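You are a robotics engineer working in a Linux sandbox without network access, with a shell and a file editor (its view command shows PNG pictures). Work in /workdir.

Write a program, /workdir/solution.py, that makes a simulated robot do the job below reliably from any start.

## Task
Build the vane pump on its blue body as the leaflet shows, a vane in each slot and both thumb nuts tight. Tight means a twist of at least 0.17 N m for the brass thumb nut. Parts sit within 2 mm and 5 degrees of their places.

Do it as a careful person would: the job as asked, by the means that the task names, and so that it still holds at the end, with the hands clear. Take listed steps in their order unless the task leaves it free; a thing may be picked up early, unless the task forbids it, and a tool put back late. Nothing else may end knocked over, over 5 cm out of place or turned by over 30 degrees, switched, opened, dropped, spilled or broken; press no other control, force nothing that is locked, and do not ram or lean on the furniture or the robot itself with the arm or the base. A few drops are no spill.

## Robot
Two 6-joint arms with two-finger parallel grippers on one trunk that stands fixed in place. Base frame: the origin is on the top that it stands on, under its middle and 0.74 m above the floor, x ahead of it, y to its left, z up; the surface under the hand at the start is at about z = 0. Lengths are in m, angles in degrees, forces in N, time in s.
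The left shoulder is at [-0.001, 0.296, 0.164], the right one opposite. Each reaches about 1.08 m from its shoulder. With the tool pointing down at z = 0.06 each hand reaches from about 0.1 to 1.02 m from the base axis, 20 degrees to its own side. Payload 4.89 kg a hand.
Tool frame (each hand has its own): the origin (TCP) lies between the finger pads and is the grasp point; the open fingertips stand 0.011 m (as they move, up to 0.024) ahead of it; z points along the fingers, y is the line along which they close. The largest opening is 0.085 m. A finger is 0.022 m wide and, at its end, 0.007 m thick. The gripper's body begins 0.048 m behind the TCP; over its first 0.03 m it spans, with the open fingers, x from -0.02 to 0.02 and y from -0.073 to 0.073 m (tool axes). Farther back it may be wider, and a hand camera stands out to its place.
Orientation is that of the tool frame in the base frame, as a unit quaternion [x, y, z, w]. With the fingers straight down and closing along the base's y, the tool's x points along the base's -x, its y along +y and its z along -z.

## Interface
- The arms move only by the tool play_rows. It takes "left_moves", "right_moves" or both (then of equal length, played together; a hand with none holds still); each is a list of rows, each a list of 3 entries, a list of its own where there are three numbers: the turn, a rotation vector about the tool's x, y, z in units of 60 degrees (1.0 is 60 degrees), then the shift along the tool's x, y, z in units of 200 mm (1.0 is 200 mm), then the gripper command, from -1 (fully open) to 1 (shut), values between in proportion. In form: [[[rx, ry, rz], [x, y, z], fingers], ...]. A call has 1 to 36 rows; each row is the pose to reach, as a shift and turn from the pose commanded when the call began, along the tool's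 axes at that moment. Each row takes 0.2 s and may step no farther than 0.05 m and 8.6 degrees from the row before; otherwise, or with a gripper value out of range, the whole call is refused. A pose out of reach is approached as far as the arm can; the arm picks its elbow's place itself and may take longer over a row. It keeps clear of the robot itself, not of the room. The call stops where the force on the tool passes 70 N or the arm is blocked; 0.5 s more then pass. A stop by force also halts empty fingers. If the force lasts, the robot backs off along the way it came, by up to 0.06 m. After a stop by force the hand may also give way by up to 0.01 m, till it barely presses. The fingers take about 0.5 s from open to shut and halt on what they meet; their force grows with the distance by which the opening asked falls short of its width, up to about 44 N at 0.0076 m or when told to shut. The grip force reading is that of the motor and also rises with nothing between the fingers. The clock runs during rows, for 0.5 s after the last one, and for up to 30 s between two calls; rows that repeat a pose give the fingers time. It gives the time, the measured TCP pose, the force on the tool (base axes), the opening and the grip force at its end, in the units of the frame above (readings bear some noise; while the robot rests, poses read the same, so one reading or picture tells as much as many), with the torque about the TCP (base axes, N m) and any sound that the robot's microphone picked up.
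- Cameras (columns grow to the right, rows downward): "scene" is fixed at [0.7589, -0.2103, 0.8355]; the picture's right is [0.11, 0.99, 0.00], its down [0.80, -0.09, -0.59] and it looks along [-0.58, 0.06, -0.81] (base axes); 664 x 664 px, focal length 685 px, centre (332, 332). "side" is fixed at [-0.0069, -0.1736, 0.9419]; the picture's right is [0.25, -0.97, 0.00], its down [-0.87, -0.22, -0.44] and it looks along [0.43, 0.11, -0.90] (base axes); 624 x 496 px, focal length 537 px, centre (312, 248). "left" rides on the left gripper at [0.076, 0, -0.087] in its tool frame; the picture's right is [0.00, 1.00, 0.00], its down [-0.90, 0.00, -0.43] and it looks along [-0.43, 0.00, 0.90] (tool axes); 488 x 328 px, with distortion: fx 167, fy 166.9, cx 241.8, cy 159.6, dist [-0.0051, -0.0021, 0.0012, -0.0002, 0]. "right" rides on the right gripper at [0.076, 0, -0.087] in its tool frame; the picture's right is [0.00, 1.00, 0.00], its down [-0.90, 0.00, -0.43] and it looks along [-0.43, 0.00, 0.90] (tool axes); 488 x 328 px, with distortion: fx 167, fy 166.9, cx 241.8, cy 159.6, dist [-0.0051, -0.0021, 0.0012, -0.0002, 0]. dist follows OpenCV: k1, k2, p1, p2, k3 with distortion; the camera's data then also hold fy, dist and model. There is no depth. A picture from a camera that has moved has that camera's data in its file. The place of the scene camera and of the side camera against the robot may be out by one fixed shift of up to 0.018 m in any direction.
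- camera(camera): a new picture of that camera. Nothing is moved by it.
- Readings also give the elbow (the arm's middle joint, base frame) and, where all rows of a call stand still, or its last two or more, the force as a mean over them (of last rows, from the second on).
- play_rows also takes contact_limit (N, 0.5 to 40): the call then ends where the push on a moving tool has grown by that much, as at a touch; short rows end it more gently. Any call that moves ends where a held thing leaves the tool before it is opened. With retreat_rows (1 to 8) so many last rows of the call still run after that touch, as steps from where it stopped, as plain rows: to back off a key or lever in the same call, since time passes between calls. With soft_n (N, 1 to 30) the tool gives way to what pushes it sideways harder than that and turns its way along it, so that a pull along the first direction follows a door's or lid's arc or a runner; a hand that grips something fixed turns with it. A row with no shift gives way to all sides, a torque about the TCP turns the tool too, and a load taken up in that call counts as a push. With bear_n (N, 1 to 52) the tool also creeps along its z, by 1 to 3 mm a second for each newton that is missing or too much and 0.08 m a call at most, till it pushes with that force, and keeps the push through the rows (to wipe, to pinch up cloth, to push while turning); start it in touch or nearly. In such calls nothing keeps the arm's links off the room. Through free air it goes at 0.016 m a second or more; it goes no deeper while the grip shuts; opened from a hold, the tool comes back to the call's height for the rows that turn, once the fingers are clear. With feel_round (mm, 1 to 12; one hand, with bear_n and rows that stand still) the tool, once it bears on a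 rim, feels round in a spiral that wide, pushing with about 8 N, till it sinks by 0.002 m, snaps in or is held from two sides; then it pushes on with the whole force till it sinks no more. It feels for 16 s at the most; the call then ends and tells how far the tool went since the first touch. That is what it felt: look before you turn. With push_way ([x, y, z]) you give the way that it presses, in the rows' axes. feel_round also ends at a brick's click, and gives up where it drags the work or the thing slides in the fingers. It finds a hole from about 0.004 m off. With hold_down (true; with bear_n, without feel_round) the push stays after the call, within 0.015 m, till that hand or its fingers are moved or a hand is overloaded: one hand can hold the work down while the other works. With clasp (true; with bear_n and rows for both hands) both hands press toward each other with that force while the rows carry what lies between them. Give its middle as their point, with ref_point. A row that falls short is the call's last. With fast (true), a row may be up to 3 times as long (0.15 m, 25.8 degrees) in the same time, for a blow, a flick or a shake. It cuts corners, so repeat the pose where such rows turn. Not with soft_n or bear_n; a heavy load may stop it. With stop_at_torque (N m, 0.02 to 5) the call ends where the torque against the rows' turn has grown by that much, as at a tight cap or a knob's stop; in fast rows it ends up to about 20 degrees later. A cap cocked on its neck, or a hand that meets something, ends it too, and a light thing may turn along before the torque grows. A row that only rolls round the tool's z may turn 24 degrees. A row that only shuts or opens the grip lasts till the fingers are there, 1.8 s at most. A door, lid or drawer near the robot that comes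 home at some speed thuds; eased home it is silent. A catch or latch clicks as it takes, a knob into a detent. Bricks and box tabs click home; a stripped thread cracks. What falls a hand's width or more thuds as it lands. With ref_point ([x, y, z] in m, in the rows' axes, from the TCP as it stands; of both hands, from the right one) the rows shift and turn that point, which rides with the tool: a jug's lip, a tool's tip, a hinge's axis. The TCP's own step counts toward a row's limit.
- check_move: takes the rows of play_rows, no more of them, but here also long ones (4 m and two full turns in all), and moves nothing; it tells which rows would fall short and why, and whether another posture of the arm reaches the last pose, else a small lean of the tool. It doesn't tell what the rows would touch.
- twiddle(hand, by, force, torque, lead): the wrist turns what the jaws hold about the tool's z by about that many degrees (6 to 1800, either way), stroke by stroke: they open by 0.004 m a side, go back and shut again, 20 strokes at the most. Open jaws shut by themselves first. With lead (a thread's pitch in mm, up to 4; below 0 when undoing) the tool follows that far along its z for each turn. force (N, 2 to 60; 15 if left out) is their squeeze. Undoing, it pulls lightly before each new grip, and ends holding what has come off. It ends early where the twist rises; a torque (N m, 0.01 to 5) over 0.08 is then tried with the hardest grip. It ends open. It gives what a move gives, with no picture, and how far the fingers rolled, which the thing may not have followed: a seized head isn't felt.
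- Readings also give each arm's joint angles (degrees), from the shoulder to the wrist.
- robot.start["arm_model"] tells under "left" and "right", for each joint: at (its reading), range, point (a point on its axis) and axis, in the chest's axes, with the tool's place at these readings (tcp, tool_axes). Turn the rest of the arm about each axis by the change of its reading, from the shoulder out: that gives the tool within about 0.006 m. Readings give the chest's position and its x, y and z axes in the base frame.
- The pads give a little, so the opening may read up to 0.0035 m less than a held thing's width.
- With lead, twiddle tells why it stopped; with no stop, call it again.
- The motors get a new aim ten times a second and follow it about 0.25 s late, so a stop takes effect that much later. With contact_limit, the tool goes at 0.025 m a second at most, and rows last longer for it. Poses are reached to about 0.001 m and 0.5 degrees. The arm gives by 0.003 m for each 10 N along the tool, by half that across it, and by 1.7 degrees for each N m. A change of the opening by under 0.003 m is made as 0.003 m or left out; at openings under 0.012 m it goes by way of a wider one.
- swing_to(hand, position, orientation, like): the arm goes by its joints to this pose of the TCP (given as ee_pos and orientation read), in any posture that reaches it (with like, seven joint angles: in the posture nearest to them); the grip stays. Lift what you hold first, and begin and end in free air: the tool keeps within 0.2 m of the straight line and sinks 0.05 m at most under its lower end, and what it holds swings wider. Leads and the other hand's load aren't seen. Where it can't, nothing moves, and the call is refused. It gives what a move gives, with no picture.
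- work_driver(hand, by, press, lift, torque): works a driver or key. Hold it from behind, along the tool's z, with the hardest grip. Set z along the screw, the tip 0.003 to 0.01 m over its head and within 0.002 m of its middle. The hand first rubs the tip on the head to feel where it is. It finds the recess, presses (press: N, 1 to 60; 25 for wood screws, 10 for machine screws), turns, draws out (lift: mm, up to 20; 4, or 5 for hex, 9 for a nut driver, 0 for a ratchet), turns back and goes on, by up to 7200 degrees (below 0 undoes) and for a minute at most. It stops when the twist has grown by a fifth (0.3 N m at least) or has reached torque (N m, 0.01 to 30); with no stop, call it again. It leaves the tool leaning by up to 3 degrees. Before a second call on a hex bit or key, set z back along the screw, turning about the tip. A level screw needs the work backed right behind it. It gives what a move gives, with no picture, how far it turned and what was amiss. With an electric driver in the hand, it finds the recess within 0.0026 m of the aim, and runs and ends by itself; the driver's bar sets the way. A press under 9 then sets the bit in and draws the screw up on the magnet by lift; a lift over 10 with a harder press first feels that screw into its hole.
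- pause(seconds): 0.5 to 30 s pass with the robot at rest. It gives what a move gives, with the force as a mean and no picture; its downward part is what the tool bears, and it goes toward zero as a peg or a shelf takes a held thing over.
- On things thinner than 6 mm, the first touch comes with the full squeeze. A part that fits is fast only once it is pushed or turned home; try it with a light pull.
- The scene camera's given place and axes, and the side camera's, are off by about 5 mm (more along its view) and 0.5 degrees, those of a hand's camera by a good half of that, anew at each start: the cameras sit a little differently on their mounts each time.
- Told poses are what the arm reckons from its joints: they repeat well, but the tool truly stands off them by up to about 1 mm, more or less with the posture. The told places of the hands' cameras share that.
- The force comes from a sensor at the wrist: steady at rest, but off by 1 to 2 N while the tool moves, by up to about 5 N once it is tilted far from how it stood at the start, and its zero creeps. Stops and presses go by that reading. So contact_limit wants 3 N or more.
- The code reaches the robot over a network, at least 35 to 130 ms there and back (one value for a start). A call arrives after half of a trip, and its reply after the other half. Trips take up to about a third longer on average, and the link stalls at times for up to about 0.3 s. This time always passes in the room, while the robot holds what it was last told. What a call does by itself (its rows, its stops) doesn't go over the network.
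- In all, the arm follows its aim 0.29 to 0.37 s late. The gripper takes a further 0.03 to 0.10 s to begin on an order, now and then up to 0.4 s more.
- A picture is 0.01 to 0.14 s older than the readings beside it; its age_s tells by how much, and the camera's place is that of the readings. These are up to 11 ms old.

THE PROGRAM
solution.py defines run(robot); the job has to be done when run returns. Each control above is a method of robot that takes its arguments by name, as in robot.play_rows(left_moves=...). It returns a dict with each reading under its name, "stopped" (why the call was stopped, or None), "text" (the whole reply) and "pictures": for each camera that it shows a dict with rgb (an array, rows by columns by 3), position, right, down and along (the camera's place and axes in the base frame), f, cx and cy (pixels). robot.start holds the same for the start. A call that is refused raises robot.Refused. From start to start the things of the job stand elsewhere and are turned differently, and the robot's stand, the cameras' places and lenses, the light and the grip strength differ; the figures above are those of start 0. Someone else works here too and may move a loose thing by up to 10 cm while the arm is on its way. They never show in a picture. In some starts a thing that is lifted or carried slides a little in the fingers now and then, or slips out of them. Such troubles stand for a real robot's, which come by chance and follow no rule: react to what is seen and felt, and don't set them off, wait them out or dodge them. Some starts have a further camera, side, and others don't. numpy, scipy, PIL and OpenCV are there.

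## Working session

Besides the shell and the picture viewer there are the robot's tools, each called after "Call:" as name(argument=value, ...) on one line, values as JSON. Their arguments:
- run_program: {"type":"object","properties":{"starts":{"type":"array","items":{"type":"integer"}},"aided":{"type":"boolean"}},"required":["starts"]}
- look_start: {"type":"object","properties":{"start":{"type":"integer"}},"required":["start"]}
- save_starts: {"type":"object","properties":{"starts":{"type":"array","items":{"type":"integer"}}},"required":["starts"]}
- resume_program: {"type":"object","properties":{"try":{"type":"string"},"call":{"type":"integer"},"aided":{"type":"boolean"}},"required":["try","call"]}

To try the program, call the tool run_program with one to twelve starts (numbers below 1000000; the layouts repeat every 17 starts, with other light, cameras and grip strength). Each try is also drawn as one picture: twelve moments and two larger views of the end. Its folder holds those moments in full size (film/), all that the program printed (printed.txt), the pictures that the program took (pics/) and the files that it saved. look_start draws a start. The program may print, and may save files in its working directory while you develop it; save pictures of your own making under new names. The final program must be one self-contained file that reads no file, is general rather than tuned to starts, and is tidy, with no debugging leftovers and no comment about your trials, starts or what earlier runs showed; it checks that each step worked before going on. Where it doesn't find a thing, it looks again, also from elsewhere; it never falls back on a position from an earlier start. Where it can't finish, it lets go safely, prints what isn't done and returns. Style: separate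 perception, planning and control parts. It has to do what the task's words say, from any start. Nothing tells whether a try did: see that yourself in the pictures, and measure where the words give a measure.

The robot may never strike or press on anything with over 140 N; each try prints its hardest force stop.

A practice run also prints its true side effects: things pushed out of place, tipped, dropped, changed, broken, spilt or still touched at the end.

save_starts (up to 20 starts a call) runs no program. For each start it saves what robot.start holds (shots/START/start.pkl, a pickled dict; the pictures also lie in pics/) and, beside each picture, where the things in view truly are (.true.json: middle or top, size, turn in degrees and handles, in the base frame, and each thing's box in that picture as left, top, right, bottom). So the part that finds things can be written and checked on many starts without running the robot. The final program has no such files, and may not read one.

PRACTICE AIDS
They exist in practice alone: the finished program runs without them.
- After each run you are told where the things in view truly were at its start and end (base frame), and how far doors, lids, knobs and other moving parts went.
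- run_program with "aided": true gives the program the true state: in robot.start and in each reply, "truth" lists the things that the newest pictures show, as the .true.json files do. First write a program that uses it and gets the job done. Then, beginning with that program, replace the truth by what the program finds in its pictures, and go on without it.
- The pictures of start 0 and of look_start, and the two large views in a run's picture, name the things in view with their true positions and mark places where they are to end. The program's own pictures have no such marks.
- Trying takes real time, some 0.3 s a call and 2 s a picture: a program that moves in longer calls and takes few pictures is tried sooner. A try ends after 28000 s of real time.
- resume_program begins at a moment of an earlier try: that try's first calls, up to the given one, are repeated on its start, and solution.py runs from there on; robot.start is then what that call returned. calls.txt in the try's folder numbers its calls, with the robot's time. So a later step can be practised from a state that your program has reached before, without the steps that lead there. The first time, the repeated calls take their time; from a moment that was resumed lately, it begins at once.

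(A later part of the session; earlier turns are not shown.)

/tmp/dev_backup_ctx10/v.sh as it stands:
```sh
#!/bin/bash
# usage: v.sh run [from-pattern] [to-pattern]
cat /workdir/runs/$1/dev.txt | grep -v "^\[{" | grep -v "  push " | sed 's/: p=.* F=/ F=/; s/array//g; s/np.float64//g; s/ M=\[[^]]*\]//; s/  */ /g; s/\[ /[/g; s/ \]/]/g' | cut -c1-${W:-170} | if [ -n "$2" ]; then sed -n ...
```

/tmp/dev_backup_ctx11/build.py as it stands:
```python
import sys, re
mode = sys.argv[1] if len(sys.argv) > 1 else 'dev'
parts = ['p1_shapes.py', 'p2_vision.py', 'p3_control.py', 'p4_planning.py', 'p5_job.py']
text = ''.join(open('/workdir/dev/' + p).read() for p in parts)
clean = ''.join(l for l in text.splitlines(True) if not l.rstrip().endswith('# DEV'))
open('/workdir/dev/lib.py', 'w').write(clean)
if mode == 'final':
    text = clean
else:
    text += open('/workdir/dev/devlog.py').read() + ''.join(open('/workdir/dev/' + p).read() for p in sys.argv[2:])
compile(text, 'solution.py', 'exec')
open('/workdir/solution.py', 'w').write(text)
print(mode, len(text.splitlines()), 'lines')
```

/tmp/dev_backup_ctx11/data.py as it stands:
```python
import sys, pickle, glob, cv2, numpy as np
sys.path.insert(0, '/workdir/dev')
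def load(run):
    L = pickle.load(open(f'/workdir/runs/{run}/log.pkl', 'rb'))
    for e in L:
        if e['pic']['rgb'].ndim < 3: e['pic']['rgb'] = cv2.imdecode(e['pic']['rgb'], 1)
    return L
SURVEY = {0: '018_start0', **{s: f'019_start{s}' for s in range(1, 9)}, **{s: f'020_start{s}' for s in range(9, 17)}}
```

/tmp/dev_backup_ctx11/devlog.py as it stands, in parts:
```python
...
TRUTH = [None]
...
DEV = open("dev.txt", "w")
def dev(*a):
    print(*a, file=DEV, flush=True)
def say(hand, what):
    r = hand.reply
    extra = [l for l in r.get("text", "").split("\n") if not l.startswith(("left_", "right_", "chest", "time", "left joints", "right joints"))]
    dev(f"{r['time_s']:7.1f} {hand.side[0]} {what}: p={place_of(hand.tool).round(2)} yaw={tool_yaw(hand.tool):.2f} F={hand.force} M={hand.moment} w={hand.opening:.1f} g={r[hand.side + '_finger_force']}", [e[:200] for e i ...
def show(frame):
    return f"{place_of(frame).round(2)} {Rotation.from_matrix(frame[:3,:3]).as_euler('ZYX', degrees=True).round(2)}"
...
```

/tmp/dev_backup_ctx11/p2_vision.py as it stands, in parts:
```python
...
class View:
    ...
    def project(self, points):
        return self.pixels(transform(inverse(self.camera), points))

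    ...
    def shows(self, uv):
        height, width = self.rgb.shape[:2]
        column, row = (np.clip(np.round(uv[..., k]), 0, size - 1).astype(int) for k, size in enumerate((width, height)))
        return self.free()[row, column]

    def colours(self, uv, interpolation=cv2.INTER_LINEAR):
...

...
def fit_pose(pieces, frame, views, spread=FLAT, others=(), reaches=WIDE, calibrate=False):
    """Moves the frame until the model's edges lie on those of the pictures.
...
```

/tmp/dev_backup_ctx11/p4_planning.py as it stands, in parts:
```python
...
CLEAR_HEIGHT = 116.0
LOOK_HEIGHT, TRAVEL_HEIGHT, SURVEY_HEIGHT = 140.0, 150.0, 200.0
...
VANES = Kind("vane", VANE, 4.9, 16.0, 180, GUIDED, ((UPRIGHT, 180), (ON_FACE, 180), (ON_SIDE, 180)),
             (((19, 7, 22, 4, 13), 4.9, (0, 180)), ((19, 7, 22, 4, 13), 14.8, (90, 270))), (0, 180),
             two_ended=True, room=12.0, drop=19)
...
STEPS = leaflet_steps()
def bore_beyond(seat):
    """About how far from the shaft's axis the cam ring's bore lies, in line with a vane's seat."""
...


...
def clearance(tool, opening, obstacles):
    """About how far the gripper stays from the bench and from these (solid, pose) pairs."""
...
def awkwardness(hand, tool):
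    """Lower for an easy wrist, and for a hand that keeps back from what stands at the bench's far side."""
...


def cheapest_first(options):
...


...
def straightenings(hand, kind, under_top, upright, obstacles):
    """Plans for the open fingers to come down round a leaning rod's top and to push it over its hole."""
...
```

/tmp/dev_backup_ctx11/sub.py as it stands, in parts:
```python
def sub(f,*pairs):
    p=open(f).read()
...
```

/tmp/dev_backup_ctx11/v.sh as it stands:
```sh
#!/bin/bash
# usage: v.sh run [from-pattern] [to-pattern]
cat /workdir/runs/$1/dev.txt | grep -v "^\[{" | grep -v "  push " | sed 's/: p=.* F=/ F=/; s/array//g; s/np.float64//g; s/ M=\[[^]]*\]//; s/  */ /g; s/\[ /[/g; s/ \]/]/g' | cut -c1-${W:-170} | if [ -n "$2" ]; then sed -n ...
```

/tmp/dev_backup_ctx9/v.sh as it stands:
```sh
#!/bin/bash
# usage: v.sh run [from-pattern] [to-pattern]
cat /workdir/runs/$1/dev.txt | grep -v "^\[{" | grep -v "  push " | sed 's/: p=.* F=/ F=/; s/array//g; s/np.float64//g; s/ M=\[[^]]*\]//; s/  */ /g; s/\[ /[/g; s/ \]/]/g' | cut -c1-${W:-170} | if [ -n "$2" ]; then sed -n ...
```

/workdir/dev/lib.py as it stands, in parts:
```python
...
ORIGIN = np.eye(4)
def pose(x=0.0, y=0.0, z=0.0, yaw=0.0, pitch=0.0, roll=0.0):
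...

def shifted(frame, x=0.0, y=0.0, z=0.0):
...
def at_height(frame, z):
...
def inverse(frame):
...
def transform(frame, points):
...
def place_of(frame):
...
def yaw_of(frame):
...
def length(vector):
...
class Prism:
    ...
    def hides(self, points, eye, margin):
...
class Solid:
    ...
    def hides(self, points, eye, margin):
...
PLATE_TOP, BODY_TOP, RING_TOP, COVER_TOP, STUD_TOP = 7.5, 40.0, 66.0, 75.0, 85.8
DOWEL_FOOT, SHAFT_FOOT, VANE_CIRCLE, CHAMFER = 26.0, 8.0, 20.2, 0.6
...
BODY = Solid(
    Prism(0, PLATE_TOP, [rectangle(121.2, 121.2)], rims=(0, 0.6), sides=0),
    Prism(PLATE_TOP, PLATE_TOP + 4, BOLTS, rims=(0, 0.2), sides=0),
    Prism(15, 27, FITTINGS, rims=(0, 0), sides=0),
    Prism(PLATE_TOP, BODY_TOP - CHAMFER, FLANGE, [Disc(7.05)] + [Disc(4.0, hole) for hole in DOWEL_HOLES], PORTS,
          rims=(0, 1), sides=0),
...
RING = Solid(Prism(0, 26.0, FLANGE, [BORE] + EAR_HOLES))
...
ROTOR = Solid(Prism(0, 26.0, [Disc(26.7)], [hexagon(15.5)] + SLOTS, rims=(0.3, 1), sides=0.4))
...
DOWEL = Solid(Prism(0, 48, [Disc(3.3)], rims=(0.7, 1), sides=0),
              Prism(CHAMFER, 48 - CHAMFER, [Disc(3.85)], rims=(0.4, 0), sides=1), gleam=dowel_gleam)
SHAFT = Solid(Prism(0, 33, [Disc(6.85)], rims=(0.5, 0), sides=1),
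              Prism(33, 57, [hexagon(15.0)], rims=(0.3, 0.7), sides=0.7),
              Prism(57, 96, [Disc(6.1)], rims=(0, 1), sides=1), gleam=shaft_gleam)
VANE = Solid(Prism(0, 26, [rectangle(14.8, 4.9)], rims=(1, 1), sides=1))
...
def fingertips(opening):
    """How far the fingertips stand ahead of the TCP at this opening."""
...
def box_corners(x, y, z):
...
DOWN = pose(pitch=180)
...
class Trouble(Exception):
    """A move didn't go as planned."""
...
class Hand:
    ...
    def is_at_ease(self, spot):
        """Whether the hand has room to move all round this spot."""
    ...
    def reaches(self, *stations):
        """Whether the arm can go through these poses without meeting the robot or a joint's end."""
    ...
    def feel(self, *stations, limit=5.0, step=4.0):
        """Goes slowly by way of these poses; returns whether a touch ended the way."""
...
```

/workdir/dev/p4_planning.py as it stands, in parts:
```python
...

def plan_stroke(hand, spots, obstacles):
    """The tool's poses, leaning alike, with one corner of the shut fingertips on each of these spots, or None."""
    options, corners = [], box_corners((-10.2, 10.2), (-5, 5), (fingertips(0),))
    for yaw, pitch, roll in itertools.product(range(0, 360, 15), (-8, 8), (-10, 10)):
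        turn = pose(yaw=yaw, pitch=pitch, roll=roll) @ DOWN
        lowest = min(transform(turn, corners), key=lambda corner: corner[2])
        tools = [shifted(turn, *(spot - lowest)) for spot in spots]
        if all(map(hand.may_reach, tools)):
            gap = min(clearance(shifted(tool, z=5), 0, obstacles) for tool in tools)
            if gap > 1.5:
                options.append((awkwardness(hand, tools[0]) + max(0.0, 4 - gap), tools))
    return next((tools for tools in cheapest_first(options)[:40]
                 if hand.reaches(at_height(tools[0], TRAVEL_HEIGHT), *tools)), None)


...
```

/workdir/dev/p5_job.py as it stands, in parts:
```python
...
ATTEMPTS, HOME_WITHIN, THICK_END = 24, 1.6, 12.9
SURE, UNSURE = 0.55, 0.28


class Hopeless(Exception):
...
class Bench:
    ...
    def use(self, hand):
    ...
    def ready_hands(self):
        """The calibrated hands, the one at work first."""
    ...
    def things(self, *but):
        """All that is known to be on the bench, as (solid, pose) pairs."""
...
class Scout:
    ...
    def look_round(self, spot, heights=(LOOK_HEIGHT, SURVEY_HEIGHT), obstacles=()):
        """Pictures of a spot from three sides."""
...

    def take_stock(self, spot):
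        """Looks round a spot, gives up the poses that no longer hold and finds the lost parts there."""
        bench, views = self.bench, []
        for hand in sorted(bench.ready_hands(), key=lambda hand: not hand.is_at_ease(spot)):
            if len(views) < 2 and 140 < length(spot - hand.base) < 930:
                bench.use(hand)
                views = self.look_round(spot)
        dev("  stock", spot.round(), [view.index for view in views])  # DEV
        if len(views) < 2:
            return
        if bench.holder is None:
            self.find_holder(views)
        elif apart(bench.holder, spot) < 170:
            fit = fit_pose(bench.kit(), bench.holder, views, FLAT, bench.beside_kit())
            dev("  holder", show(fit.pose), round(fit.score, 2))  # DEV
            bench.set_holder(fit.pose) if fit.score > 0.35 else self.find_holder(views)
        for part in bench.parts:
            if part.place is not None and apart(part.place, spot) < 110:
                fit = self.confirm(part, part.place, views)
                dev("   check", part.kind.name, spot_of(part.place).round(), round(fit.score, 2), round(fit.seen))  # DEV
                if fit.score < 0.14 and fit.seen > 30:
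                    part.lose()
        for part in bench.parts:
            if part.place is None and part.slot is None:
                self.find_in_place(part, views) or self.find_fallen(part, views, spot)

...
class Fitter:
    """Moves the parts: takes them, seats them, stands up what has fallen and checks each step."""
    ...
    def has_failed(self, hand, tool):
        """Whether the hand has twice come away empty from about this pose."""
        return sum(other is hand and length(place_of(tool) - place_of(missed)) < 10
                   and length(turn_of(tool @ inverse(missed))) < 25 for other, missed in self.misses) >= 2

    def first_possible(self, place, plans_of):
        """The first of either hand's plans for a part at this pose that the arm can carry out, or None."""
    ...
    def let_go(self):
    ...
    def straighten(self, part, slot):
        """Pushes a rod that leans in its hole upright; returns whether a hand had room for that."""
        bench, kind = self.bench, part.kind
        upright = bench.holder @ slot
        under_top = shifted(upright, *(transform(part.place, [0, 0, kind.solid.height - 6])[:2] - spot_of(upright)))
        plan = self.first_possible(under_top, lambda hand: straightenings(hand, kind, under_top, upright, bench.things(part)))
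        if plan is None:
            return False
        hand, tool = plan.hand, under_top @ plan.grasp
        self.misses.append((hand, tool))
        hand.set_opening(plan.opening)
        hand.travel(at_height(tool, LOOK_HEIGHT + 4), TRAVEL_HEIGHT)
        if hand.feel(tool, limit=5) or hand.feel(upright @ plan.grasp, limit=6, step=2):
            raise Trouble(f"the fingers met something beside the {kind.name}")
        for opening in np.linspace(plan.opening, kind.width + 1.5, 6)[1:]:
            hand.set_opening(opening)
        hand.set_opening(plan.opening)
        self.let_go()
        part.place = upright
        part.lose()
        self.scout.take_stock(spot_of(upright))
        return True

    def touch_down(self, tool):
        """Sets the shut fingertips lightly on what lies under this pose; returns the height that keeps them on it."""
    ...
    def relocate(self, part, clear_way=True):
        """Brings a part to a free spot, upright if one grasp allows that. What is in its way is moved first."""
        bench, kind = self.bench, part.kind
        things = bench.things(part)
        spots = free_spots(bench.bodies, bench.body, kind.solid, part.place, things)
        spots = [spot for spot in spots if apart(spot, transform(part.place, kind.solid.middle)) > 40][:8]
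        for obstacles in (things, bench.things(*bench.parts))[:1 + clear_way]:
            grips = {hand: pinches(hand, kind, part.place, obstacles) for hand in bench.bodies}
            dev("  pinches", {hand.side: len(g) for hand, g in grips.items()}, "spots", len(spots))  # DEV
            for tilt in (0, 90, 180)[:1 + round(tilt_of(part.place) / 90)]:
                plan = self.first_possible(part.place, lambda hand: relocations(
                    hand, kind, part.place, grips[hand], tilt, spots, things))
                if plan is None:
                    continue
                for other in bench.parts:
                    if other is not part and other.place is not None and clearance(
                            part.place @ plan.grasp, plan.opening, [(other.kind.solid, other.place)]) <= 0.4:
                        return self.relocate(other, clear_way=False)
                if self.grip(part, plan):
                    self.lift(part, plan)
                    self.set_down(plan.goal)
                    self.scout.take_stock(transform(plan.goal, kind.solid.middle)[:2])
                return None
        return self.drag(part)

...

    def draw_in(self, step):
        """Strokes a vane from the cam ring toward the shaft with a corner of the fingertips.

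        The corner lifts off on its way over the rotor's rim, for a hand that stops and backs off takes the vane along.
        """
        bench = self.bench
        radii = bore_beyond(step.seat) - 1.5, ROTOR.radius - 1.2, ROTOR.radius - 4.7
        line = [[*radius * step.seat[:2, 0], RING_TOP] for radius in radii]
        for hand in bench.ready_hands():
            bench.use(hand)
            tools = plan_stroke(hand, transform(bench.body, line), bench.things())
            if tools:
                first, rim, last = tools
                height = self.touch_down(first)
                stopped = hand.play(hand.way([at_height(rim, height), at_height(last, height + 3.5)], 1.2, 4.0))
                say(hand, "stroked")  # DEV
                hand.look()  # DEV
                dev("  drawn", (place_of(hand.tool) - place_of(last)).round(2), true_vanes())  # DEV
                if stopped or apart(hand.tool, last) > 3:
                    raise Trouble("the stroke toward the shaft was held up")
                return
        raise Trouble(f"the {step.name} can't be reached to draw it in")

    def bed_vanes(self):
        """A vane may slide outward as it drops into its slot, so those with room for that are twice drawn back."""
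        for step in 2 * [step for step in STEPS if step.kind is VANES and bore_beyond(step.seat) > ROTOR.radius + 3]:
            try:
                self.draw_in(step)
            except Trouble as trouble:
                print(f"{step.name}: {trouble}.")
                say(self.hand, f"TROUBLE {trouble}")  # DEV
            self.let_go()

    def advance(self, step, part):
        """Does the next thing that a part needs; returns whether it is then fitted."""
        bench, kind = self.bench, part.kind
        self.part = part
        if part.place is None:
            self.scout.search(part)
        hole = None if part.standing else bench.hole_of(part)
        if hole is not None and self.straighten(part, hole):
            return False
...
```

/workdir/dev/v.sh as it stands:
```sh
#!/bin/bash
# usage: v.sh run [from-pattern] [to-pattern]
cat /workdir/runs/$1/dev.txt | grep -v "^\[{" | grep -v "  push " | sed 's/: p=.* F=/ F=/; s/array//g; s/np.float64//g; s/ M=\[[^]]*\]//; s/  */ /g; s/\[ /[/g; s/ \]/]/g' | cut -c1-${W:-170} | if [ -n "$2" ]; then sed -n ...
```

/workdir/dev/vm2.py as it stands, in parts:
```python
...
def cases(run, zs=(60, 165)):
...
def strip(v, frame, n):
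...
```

```bash
cd /workdir/dev && cat >> p2_vision.py <<'EOF'


def slot_shadow(slot, views, shaft):
    """How much dark gap shows between a vane and the inner end of its slot, as the width of a black one.

    slot is the rotor's pose, turned to have the slot along its x. Where no view shows that end, the gap is endless.
    """
    radii, widths = np.arange(12.5, 22, 0.25), []
    points = transform(slot, [(radius, across, ROTOR.height) for radius in radii for across in (-1.2, 0, 1.2)])
    for view in views:
        uv, back = view.project(points), inverse(shaft)
        if view.shows(uv).all() and not SHAFT.hides(transform(back, points), transform(back, view.eye), 1.0).any():
            light = view.colours(uv.reshape(len(radii), -1, 2)).sum((1, 2))
            widths.append(np.clip(0.92 - light / np.median(light[radii > 19.5]), 0, 1)[radii < 19.5].sum() * 0.25)
    return float(np.median(widths)) if widths else np.inf
EOF
cat > /tmp/ed4.py <<'EOF'
from sub import sub
import re
sub('p4_planning.py',
 ('''def plan_stroke(hand, spots, obstacles):
    """The tool's poses, leaning alike, with one corner of the shut fingertips on each of these spots, or None."""
    options, corners = [], box_corners((-10.2, 10.2), (-5, 5), (fingertips(0),))
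''','''def strokes(hand, spots, obstacles):
    """Sets of the tool's poses, leaning alike, with one corner of the shut fingertips on each of these spots."""
    options, corners = [], box_corners((-10.2, 10.2), (-5, 5), (fingertips(0),))
    obstacles = [(solid, place) for solid, place in obstacles if solid not in (RING, ROTOR, VANE)]
'''),
 ('''            gap = min(clearance(shifted(tool, z=5), 0, obstacles) for tool in tools)
            if gap > 1.5:
                options.append((awkwardness(hand, tools[0]) + max(0.0, 4 - gap), tools))
    return next((tools for tools in cheapest_first(options)[:40]
                 if hand.reaches(at_height(tools[0], TRAVEL_HEIGHT), *tools)), None)
''','''            gap = min(clearance(shifted(tool, z=-2), 0, obstacles) for tool in tools)
            if gap > 1.5:
                options.append((awkwardness(hand, tools[0]) + max(0.0, 5 - gap), tools))
    return cheapest_first(options)
'''))
s = open('p5_job.py').read()
a, b = s.index('    def draw_in(self, step):'), s.index('    def advance(self, step, part):')
s = s[:a] + '''    def draw_in(self, step):
        """Strokes a vane from the cam ring toward the shaft with a corner of the fingertips, lifting off over the rotor."""
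        bench = self.bench
        radii = bore_beyond(step.seat) - 1.5, ROTOR.radius - 1.2, ROTOR.radius - 4.7
        line = [[*radius * step.seat[:2, 0], RING_TOP] for radius in radii]
        for hand in bench.ready_hands():
            bench.use(hand)
            for first, rim, last in strokes(hand, transform(bench.body, line), bench.things())[:40]:
                if not self.has_failed(hand, first) and hand.reaches(at_height(first, TRAVEL_HEIGHT), first, last):
                    self.misses.append((hand, first))
                    height = self.touch_down(first)
                    stopped = hand.feel(at_height(rim, height), at_height(last, height + 3.5), limit=20, step=1.2)
                    say(hand, f"stroked {show(first @ DOWN)} {(place_of(hand.tool) - place_of(last)).round(1)}")  # DEV
                    if stopped:
                        raise Trouble("the stroke toward the shaft was held up")
                    return
        raise Trouble("it can't be reached to draw it in")

    def bed_vanes(self):
        """A vane may slide outward as it drops into its slot. Those that are seen to stand out are drawn back."""
        steps = self.scout.vanes_out(SHADOW_BARS[0])
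        for bar in SHADOW_BARS[1:]:
            for step in steps:
                try:
                    self.draw_in(step)
                except Trouble as trouble:
                    print(f"{step.name}: {trouble}.")
                    say(self.hand, f"TROUBLE {trouble}")  # DEV
                self.let_go()
            steps = steps and self.scout.vanes_out(bar)
        for step in steps:
            print(f"{step.name}: it still seems to stand out of its slot.")

''' + s[b:]
open('p5_job.py', 'w').write(s)
sub('p5_job.py',
 ('''SURE, UNSURE = 0.55, 0.28
''','''SURE, UNSURE = 0.55, 0.28
SHADOW_BARS = (0.4, 0.45, 0.55, 0.7, 0.9, 1.1)
'''),
 ('''    def take_stock(self, spot):
        """Looks round a spot, gives up the poses that no longer hold and finds the lost parts there."""
        bench, views = self.bench, []
        for hand in sorted(bench.ready_hands(), key=lambda hand: not hand.is_at_ease(spot)):
            if len(views) < 2 and 140 < length(spot - hand.base) < 930:
                bench.use(hand)
                views = self.look_round(spot)
''','''    def views_of(self, spot, heights=(LOOK_HEIGHT, SURVEY_HEIGHT)):
        """Pictures round a spot, from the first hand that gets more than one."""
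        bench, views = self.bench, []
        for hand in sorted(bench.ready_hands(), key=lambda hand: not hand.is_at_ease(spot)):
            if len(views) < 2 and 140 < length(spot - hand.base) < 930:
                bench.use(hand)
                views = self.look_round(spot, heights, bench.things())
        return views

    def vanes_out(self, bar):
        """Of the vanes with room to slide, those that aren't seen to be all the way in."""
        bench = self.bench
        steps = [step for step in STEPS if step.kind is VANES and bore_beyond(step.seat) > ROTOR.radius + 3]
        views = self.views_of(transform(bench.body, [0, 14, 0])[:2], (CLEAR_HEIGHT, LOOK_HEIGHT))
        if not views:
            return steps
        shaft = bench.body @ pose(z=SHAFT_FOOT)
        rotor = fit_pose([(ROTOR, ORIGIN)], at_height(shaft, BODY_TOP), views, (1, 1, 0, 0, 0, 2), [(SHAFT, shaft)]).pose
        dev("  SHADOWS", [v.index for v in views], [[round(slot_shadow(rotor @ pose(yaw=yaw_of(step.seat)), vs, shaft), 2) for vs in [views] + [[v] for v in views]] for step in steps], true_slots(bench))  # DEV
        return [step for step in steps if slot_shadow(rotor @ pose(yaw=yaw_of(step.seat)), views, shaft) > bar]

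    def take_stock(self, spot):
        """Looks round a spot, gives up the poses that no longer hold and finds the lost parts there."""
        bench, views = self.bench, self.views_of(spot)
'''),
 ('''        """Whether the hand has twice come away empty from about this pose."""''','''        """Whether the hand has twice tried in vain from about this pose."""'''),
 ('''        plan = self.first_possible(under_top, lambda hand: straightenings(hand, kind, under_top, upright, bench.things(part)))
''','''        things = bench.things(part)
        plan = self.first_possible(under_top, lambda hand: straightenings(hand, kind, under_top, upright, things))
'''))
open('devlog.py', 'a').write('''

def true_slots(bench):
    T = TRUTH[0] or []
    c = [t for t in T if t["name"] == "slotted rotor"]
    vs = [t for t in T if t["name"] == "carbon vane"]
    if not c or not vs: return ""
    c = np.array(c[0]["centre"][:2]) * 1000
    return "T r=" + str([round(max(float((np.array(t["centre"][:2]) * 1000 - c) @ (bench.body @ STEPS[5 + n].seat)[:2, 0]) for t in vs), 1) for n in range(6)])
''')
open('e12.py', 'w').write('''

_real_bed = Fitter.bed_vanes
def _bed(self):
    bench = self.bench
    for rep, hand in enumerate(bench.hands[::-1] * 2):
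        if hand not in bench.bodies: continue
        bench.use(hand)
        if rep:
            for n in range(4):
                if (n + rep) % 4 == 0: continue
                outward, bore = STEPS[5 + n].seat[:2, 0], bore_beyond(STEPS[5 + n].seat)
                options = strokes(hand, [transform(bench.body, [*r * outward, RING_TOP]) for r in (21, 21 + bore - 26 - (rep + n) % 3)], bench.things())
                tools = next((t for t in options[:20] if hand.reaches(at_height(t[0], 150), *t)), None)
                if tools:
                    h = self.touch_down(tools[0]); hand.feel(at_height(tools[1], h), limit=8, step=2); self.let_go()
        self.misses.clear()
        dev("ROUND", rep, hand.side)
        _real_bed(self)
Fitter.bed_vanes = _bed
''')
EOF
PYTHONPATH=. python /tmp/ed4.py && sed -i '$d' e10a.py && echo "DONE, TRAIL, BODY_AT = 11, (420., 5.), pose(240, -45, 0, -90)" >> e10a.py && python build.py dev e10a.py e12.py && for s in 129 123; do awk '/camera/{if($1-p>90)print FILENAME, p; p=$1}' ../runs/055_start$s/calls.txt; done
```

```text
dev 2384 lines
../runs/055_start129/calls.txt 488
../runs/055_start123/calls.txt 482
```

Call:
resume_program(try="055_start129", call=488, aided=true)

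```text
start 129: the program ran to its end; ended at 1963 s after 496 calls; force stops 0; side effects: none; picture: runs/056_start129/film.png
truly, at the start (base frame, m): pump dowel middle [0.214, -0.191, 0.029], turned -154.0 degrees; pump dowel middle [0.256, -0.278, 0.029], turned -154.0 degrees; hex drive shaft middle [0.235, -0.234, 0.053], turned -64.0 degrees; slotted rotor middle [0.377, -0.002, 0.013], turned -155.0 degrees; carbon vane middle [0.137, -0.228, 0.018], turned -64.0 degrees; carbon vane middle [0.158, -0.272, 0.018], turned -64.0 degrees; carbon vane middle [0.178, -0.315, 0.018], turned -64.0 degrees; carbon vane middle [0.171, -0.212, 0.018], turned -64.0 degrees; carbon vane middle [0.192, -0.255, 0.018], turned -64.0 degrees; carbon vane middle [0.213, -0.298, 0.018], turned -64.0 degrees; black cam ring middle [0.18, 0.117, 0.013], turned 64.0 degrees; pump cover middle [0.355, 0.245, 0.013], turned 94.0 degrees; brass thumb nut middle [0.388, -0.151, 0.011], turned -51.0 degrees; brass thumb nut middle [0.329, -0.116, 0.011], turned 126.0 degrees; change gear leaflet middle [0.539, -0.685, 0.133], turned -90.0 degrees; bright steel gear middle [0.3, -0.44, 0.006], turned -91.0 degrees
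truly, at the end (base frame, m): pump dowel middle [0.283, -0.029, 0.05], turned 150.0 degrees; pump dowel middle [0.203, -0.071, 0.05], turned -60.0 degrees; hex drive shaft middle [0.24, -0.045, 0.056], turned -30.0 degrees; slotted rotor middle [0.24, -0.045, 0.053], turned -90.0 degrees; carbon vane middle [0.239, -0.025, 0.053], turned -90.0 degrees; carbon vane middle [0.222, -0.035, 0.053], turned -30.0 degrees; carbon vane middle [0.223, -0.055, 0.053], turned 29.0 degrees; carbon vane middle [0.24, -0.068, 0.053], turned -90.0 degrees; carbon vane middle [0.256, -0.055, 0.053], turned -30.0 degrees; carbon vane middle [0.257, -0.035, 0.053], turned 30.0 degrees; black cam ring middle [0.243, -0.045, 0.053], turned -90.0 degrees; pump cover middle [0.355, 0.245, 0.013], turned 94.0 degrees; brass thumb nut middle [0.388, -0.151, 0.011], turned -51.0 degrees; brass thumb nut middle [0.329, -0.116, 0.011], turned 126.0 degrees; vane holder middle [0.199, -0.252, 0.007], turned -64.0 degrees; vane pump leaflet middle [0.563, 0.074, 0.133], turned -88.0 degrees
vane 1: it can't be reached to draw it in.
vane 1: it can't be reached to draw it in.
vane 3: it can't be reached to draw it in.
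vane 1: it can't be reached to draw it in.
vane 1: it can't be reached to draw it in.
vane 1: it can't be reached to draw it in.
vane 1: it can't be reached to draw it in.
vane 4: it can't be reached to draw it in.
vane 1: it can't be reached to draw it in.
vane 3: it can't be reached to draw it in.
vane 4: it can't be reached to draw it in.
vane 1: it can't be reached to draw it in.
vane 1: it can't be reached to draw it in.
vane 1: it can't be reached to draw it in.
vane 1: it can't be reached to draw it in.
vane 1: it can't be reached to draw it in.
vane 3: it can't be reached to draw it in.
vane 1: it can't be reached to draw it in.
vane 1: it can't be reached to draw it in.
vane 1: it can't be reached to draw it in.
vane 1: it can't be reached to draw it in.
vane 3: it can't be reached to draw it in.
vane 1: it can't be reached to draw it in.
vane 3: it can't be reached to draw it in.
vane 4: it can't be reached to draw it in.
vane 1: it can't be reached to draw it in.
vane 1: it can't be reached to draw it in.
fitted
```

```bash
cd /workdir/dev && cp final_v2.py ../solution.py; R=$(ls ../runs | tail -1); echo $R; W=210 ./v.sh $R | grep "ROUND\|SHADOWS\|stroked\|TROUBLE\|Error" | sed 's/ F=.*//; s/SHADOWS \[[^]]*\]//'
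```

```text
056_start129
ROUND 0 right
  [[0.44, 0.87, 0.0, inf], [0.05, 0.0, 0.1, inf], [0.1, 0.11, inf, 0.1], [0.15, 0.15, inf, 0.16]] T r=[23.0, 18.9, 19.7, 20.0, 20.6, 19.7]
 878.0 l TROUBLE it can't be reached to draw it in
  [[1.14, 0.0, inf, 2.29], [0.01, 0.0, inf, 0.02], [0.63, inf, 0.98, 0.29], [0.42, inf, 0.48, 0.37]] T r=[23.0, 18.9, 19.7, 20.0, 20.6, 19.7]
 922.1 r TROUBLE it can't be reached to draw it in
 941.4 l TROUBLE it can't be reached to draw it in
  [[1.09, 0.0, inf, 2.18], [0.01, 0.02, inf, 0.0], [0.44, inf, 0.73, 0.14], [0.35, inf, 0.34, 0.37]] T r=[23.0, 18.9, 19.7, 20.0, 20.6, 19.7]
 984.5 r TROUBLE it can't be reached to draw it in
  [[1.16, inf, 1.2, 1.13], [0.01, inf, 0.01, 0.0], [0.15, 0.15, inf, 0.15], [0.07, 0.01, inf, 0.14]] T r=[23.0, 18.9, 19.7, 20.0, 20.6, 19.7]
 1028.8 l TROUBLE it can't be reached to draw it in
  [[1.12, 2.23, inf, 0.0], [0.02, 0.03, inf, 0.0], [0.45, 0.07, 0.82, inf], [0.43, 0.4, 0.46, inf]] T r=[23.0, 18.9, 19.7, 20.0, 20.6, 19.7]
 1072.5 r TROUBLE it can't be reached to draw it in
  [[0.9, inf, 0.7, 1.1], [0.06, inf, 0.12, 0.01], [0.14, 0.14, inf, 0.13], [0.2, 0.25, inf, 0.15]] T r=[23.0, 18.9, 19.7, 20.0, 20.6, 19.7]
ROUND 1 left
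  [[1.02, 0.0, inf, 2.04], [0.01, 0.0, inf, 0.02], [0.29, inf, 0.53, 0.06], [0.5, inf, 0.56, 0.44]] T r=[23.0, 18.9, 19.7, 20.0, 20.6, 19.7]
 1159.0 r TROUBLE it can't be reached to draw it in
 1177.4 l TROUBLE it can't be reached to draw it in
  [[1.13, 2.25, inf, 0.0], [0.01, 0.02, inf, 0.0], [0.47, 0.15, 0.79, inf], [0.53, 0.45, 0.61, inf]] T r=[23.0, 18.9, 19.7, 20.0, 20.6, 19.7]
 1222.2 r TROUBLE it can't be reached to draw it in
 1240.5 l TROUBLE it can't be reached to draw it in
 1260.7 r TROUBLE it can't be reached to draw it in
  [[0.95, inf, 0.74, 1.16], [0.0, inf, 0.0, 0.0], [0.16, 0.15, inf, 0.18], [0.08, 0.0, inf, 0.16]] T r=[23.0, 18.9, 19.7, 20.0, 20.6, 19.7]
 1302.1 l TROUBLE it can't be reached to draw it in
  [[1.12, 2.24, inf, 0.0], [0.02, 0.05, inf, 0.0], [0.51, 0.09, 0.93, inf], [0.45, 0.37, 0.53, inf]] T r=[23.0, 18.9, 19.7, 20.0, 20.6, 19.7]
 1345.5 r TROUBLE it can't be reached to draw it in
  [[1.24, inf, 1.4, 1.08], [0.08, inf, 0.11, 0.05], [0.11, 0.11, inf, 0.11], [0.0, 0.0, inf, inf]] T r=[23.0, 18.9, 19.7, 20.0, 20.6, 19.7]
 1387.6 l TROUBLE it can't be reached to draw it in
  [[1.0, 0.0, inf, 2.01], [0.01, 0.0, inf, 0.02], [0.45, inf, 0.67, 0.24], [0.44, inf, 0.51, 0.38]] T r=[23.0, 18.9, 19.7, 20.0, 20.6, 19.7]
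ROUND 2 right
  [[0.74, inf, 0.59, 0.88], [0.06, inf, 0.12, 0.0], [0.19, 0.17, inf, 0.2], [0.07, 0.0, inf, 0.15]] T r=[23.0, 18.9, 19.7, 20.0, 20.6, 19.7]
 1473.7 l TROUBLE it can't be reached to draw it in
  [[1.11, 2.23, inf, 0.0], [0.0, 0.01, inf, 0.0], [0.49, 0.19, 0.79, inf], [0.39, 0.36, 0.42, inf]] T r=[23.0, 18.9, 19.7, 20.0, 20.6, 19.7]
 1519.5 r TROUBLE it can't be reached to draw it in
 1538.9 l TROUBLE it can't be reached to draw it in
  [[1.09, 0.0, inf, 2.17], [0.0, 0.0, inf, 0.0], [0.49, inf, 0.7, 0.28], [0.5, inf, 0.64, 0.37]] T r=[23.0, 18.9, 19.7, 20.0, 20.6, 19.7]
 1583.0 r TROUBLE it can't be reached to draw it in
  [[1.39, inf, 1.65, 1.13], [0.04, inf, 0.09, 0.0], [0.19, 0.25, inf, 0.12], [0.09, 0.0, inf, 0.19]] T r=[23.0, 18.9, 19.7, 20.0, 20.6, 19.7]
 1624.9 l TROUBLE it can't be reached to draw it in
  [[1.07, 0.0, inf, 2.13], [0.03, 0.0, inf, 0.06], [0.45, inf, 0.73, 0.18], [0.41, inf, 0.38, 0.44]] T r=[23.0, 18.9, 19.7, 20.0, 20.6, 19.7]
 1667.2 r TROUBLE it can't be reached to draw it in
  [[0.56, inf, 0.0, 1.12], [0.01, inf, 0.01, 0.0], [0.18, 0.14, inf, 0.22], [0.08, 0.0, inf, 0.15]] T r=[23.0, 18.9, 19.7, 20.0, 20.6, 19.7]
ROUND 3 left
  [[1.05, 0.0, inf, 2.1], [0.01, 0.0, inf, 0.02], [0.55, inf, 0.98, 0.12], [0.39, inf, 0.39, 0.38]] T r=[23.0, 18.9, 19.7, 20.0, 20.6, 19.7]
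 1753.0 r TROUBLE it can't be reached to draw it in
 1771.4 l TROUBLE it can't be reached to draw it in
  [[1.07, 0.0, inf, 2.13], [0.01, 0.01, inf, 0.01], [0.52, inf, 0.77, 0.26], [0.45, inf, 0.52, 0.39]] T r=[23.0, 18.9, 19.7, 20.0, 20.6, 19.7]
 1814.5 r TROUBLE it can't be reached to draw it in
 1835.4 l TROUBLE it can't be reached to draw it in
 1854.7 r TROUBLE it can't be reached to draw it in
  [[0.9, inf, 0.87, 0.94], [0.07, inf, 0.13, 0.0], [0.18, 0.22, inf, 0.15], [0.16, 0.19, inf, 0.13]] T r=[23.0, 18.9, 19.7, 20.0, 20.6, 19.7]
 1897.3 l TROUBLE it can't be reached to draw it in
  [[1.03, 0.0, inf, 2.07], [0.02, 0.0, inf, 0.04], [0.46, inf, 0.77, 0.16], [0.39, inf, 0.36, 0.43]] T r=[23.0, 18.9, 19.7, 20.0, 20.6, 19.7]
 1940.4 r TROUBLE it can't be reached to draw it in
  [[0.8, inf, 0.67, 0.92], [0.06, inf, 0.12, 0.0], [0.13, 0.15, inf, 0.11], [0.1, 0.0, inf, 0.2]] T r=[23.0, 18.9, 19.7, 20.0, 20.6, 19.7]
```

```bash
cd /workdir/dev && cat > st1.py <<'EOF'
from lib import *
obs = {'body': (BODY, ORIGIN), 'shaft': (SHAFT, pose(z=8)), 'd1': (DOWEL, STEPS[0].seat), 'd2': (DOWEL, STEPS[1].seat)}
corners = box_corners((-10.2, 10.2), (-5, 5), (fingertips(0),))
for a, b in ((8, 10), (14, 8), (20, 8), (8, 16), (14, 14)):
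    print((a, b), end=' ')
    for n in range(4):
        seat = STEPS[5 + n].seat
        line = [np.array([*r * seat[:2, 0], RING_TOP]) for r in (bore_beyond(seat) - 1.5, 24.5)]
        res = []
        for yaw, pitch, roll in itertools.product(range(0, 360, 15), (-a, a), (-b, b)):
            turn = pose(yaw=yaw, pitch=pitch, roll=roll) @ DOWN
            lowest = min(transform(turn, corners), key=lambda c: c[2])
            g = {k: min(clearance(shifted(turn, *(s - lowest - [0, 0, 1])), 0, [o]) for s in line) for k, o in obs.items()}
            res.append((round(min(g.values()), 1), (yaw - 60 * n) % 360, pitch, roll, min(g, key=g.get)))
        res.sort(reverse=True)
        print(sum(r[0] > 1.5 for r in res), res[0], end=' | ')
    print()
EOF
python st1.py; cat > vm5.py <<'EOF'
import sys, numpy as np, cv2
from lib import *
from vm2 import cases, strip
cs = list(cases(sys.argv[1], (100, 130)))
ks = sorted({c[0] for c in cs})[int(sys.argv[2]):][:9]
rows = []
for n in range(4):
    tiles = []
    for k in ks:
        _, v, fit, _, r = next(c for c in cs if c[0] == k and c[3] == n)
        im = strip(v, fit.pose, n)[0]
        im = cv2.resize((255 * (np.clip(im, 0, 255) / 255) ** .7).astype(np.uint8)[..., ::-1].copy(), (135, 82))
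        e = transform(inverse(fit.pose @ pose(yaw=60 * n)), v.eye)
        cv2.putText(im, f"{r:.0f} e{e[0]:.0f},{e[1]:.0f}", (2, 10), 0, .38, (0, 255, 255), 1); tiles.append(im)
    rows.append(np.hstack(tiles))
cv2.imwrite('/tmp/strips.png', np.vstack(rows))
EOF
python vm5.py 056_start129 0
```

```text
(8, 10) 8 (3.1, 270, -8, -10, 'shaft') | 28 (3.5, 180, 8, 10, 'shaft') | 6 (3.1, 270, 8, -10, 'shaft') | 10 (3.2, 285, -8, -10, 'shaft') | 
(14, 8) 10 (2.7, 270, -14, -8, 'shaft') | 16 (2.6, 270, 14, -8, 'shaft') | 8 (2.7, 270, 14, -8, 'shaft') | 10 (2.6, 270, -14, -8, 'shaft') | 
(20, 8) 12 (2.7, 270, -20, -8, 'shaft') | 24 (2.6, 270, 20, -8, 'shaft') | 12 (2.7, 270, 20, -8, 'shaft') | 14 (2.6, 270, -20, -8, 'shaft') | 
(8, 16) 8 (4.0, 270, -8, -16, 'shaft') | 40 (4.3, 240, 8, -16, 'shaft') | 8 (4.0, 285, 8, -16, 'shaft') | 8 (4.2, 255, -8, -16, 'shaft') | 
(14, 14) 6 (3.9, 255, -14, -14, 'shaft') | 16 (3.9, 285, -14, -14, 'shaft') | 6 (3.9, 285, 14, -14, 'shaft') | 6 (3.8, 270, -14, -14, 'shaft') | 
```

View /tmp/strips.png

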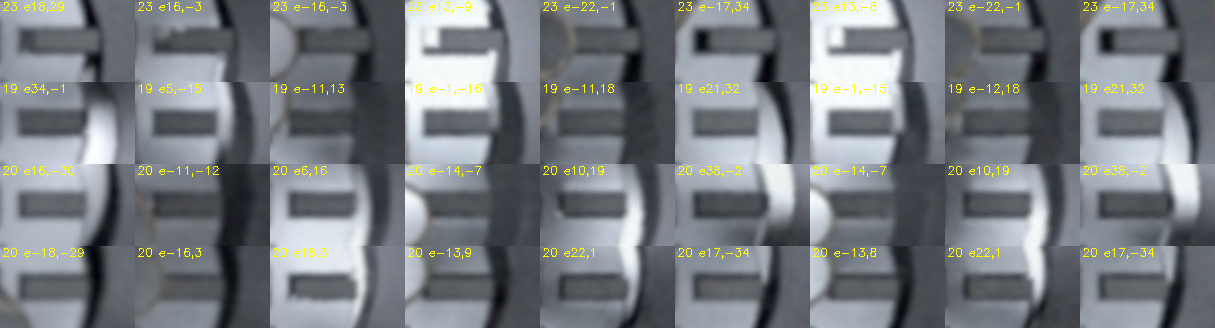

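```bash
cd /workdir/dev && ls && wc -l p*.py final_v*.py && cat build.py && cat e12.py && tail -5 e10a.py
```

```text
ba.py
base.py
build.py
cam.py
chk.py
chk2.py
data.py
devlog.py
dm.py
dz.py
e1.py
e10.py
e10a.py
e11.py
e12.py
e2.py
e3.py
e4.py
e5.py
e6.py
e7.py
e8.py
e9.py
final_v1.py
final_v2.py
lay.py
layouts.py
lib.py
m1.py
m2.py
m3.py
mont.py
old_p1.py
old_p2.py
old_p3.py
old_p4.py
old_p5.py
p1_shapes.py
p2_vision.py
p3_control.py
p4_planning.py
p5_job.py
pin.py
probe.py
proto.py
proto2.py
proto3.py
proto4.py
protolib.py
slides.py
st1.py
sub.py
t1.py
t10.py
t11.py
t12.py
t13.py
t14.py
t15.py
t16.py
t17.py
t18.py
t19.py
t2.py
t20.py
t21.py
t22.py
t23.py
t24.py
t25.py
t26.py
t27.py
t28.py
t3.py
t4.py
t5.py
t6.py
t7.py
t8.py
t9.py
tools.py
v.sh
v1.py
vm1.py
vm2.py
vm3.py
vm4.py
vm5.py
   334 p1_shapes.py
   438 p2_vision.py
   278 p3_control.py
   396 p4_planning.py
   795 p5_job.py
    23 pin.py
    23 probe.py
    82 proto.py
    10 proto2.py
    11 proto3.py
    32 proto4.py
    78 protolib.py
  2157 final_v1.py
  2164 final_v2.py
  6821 total
import sys, re
mode = sys.argv[1] if len(sys.argv) > 1 else 'dev'
parts = ['p1_shapes.py', 'p2_vision.py', 'p3_control.py', 'p4_planning.py', 'p5_job.py']
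text = ''.join(open('/workdir/dev/' + p).read() for p in parts)
clean = ''.join(l for l in text.splitlines(True) if not l.rstrip().endswith('# DEV'))
open('/workdir/dev/lib.py', 'w').write(clean)
if mode == 'final':
    text = clean
else:
    text += open('/workdir/dev/devlog.py').read() + ''.join(open('/workdir/dev/' + p).read() for p in sys.argv[2:])
compile(text, 'solution.py', 'exec')
open('/workdir/solution.py', 'w').write(text)
print(mode, len(text.splitlines()), 'lines')


_real_bed = Fitter.bed_vanes
def _bed(self):
    bench = self.bench
    for rep, hand in enumerate(bench.hands[::-1] * 2):
        if hand not in bench.bodies: continue
        bench.use(hand)
        if rep:
            for n in range(4):
                if (n + rep) % 4 == 0: continue
                outward, bore = STEPS[5 + n].seat[:2, 0], bore_beyond(STEPS[5 + n].seat)
                options = strokes(hand, [transform(bench.body, [*r * outward, RING_TOP]) for r in (21, 21 + bore - 26 - (rep + n) % 3)], bench.things())
                tools = next((t for t in options[:20] if hand.reaches(at_height(t[0], 150), *t)), None)
                if tools:
                    h = self.touch_down(tools[0]); hand.feel(at_height(tools[1], h), limit=8, step=2); self.let_go()
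        self.misses.clear()
        dev("ROUND", rep, hand.side)
        _real_bed(self)
Fitter.bed_vanes = _bed
        print(traceback.format_exc())
    finally:
        save_log()
        fitter.withdraw()
DONE, TRAIL, BODY_AT = 11, (420., 5.), pose(240, -45, 0, -90)
```

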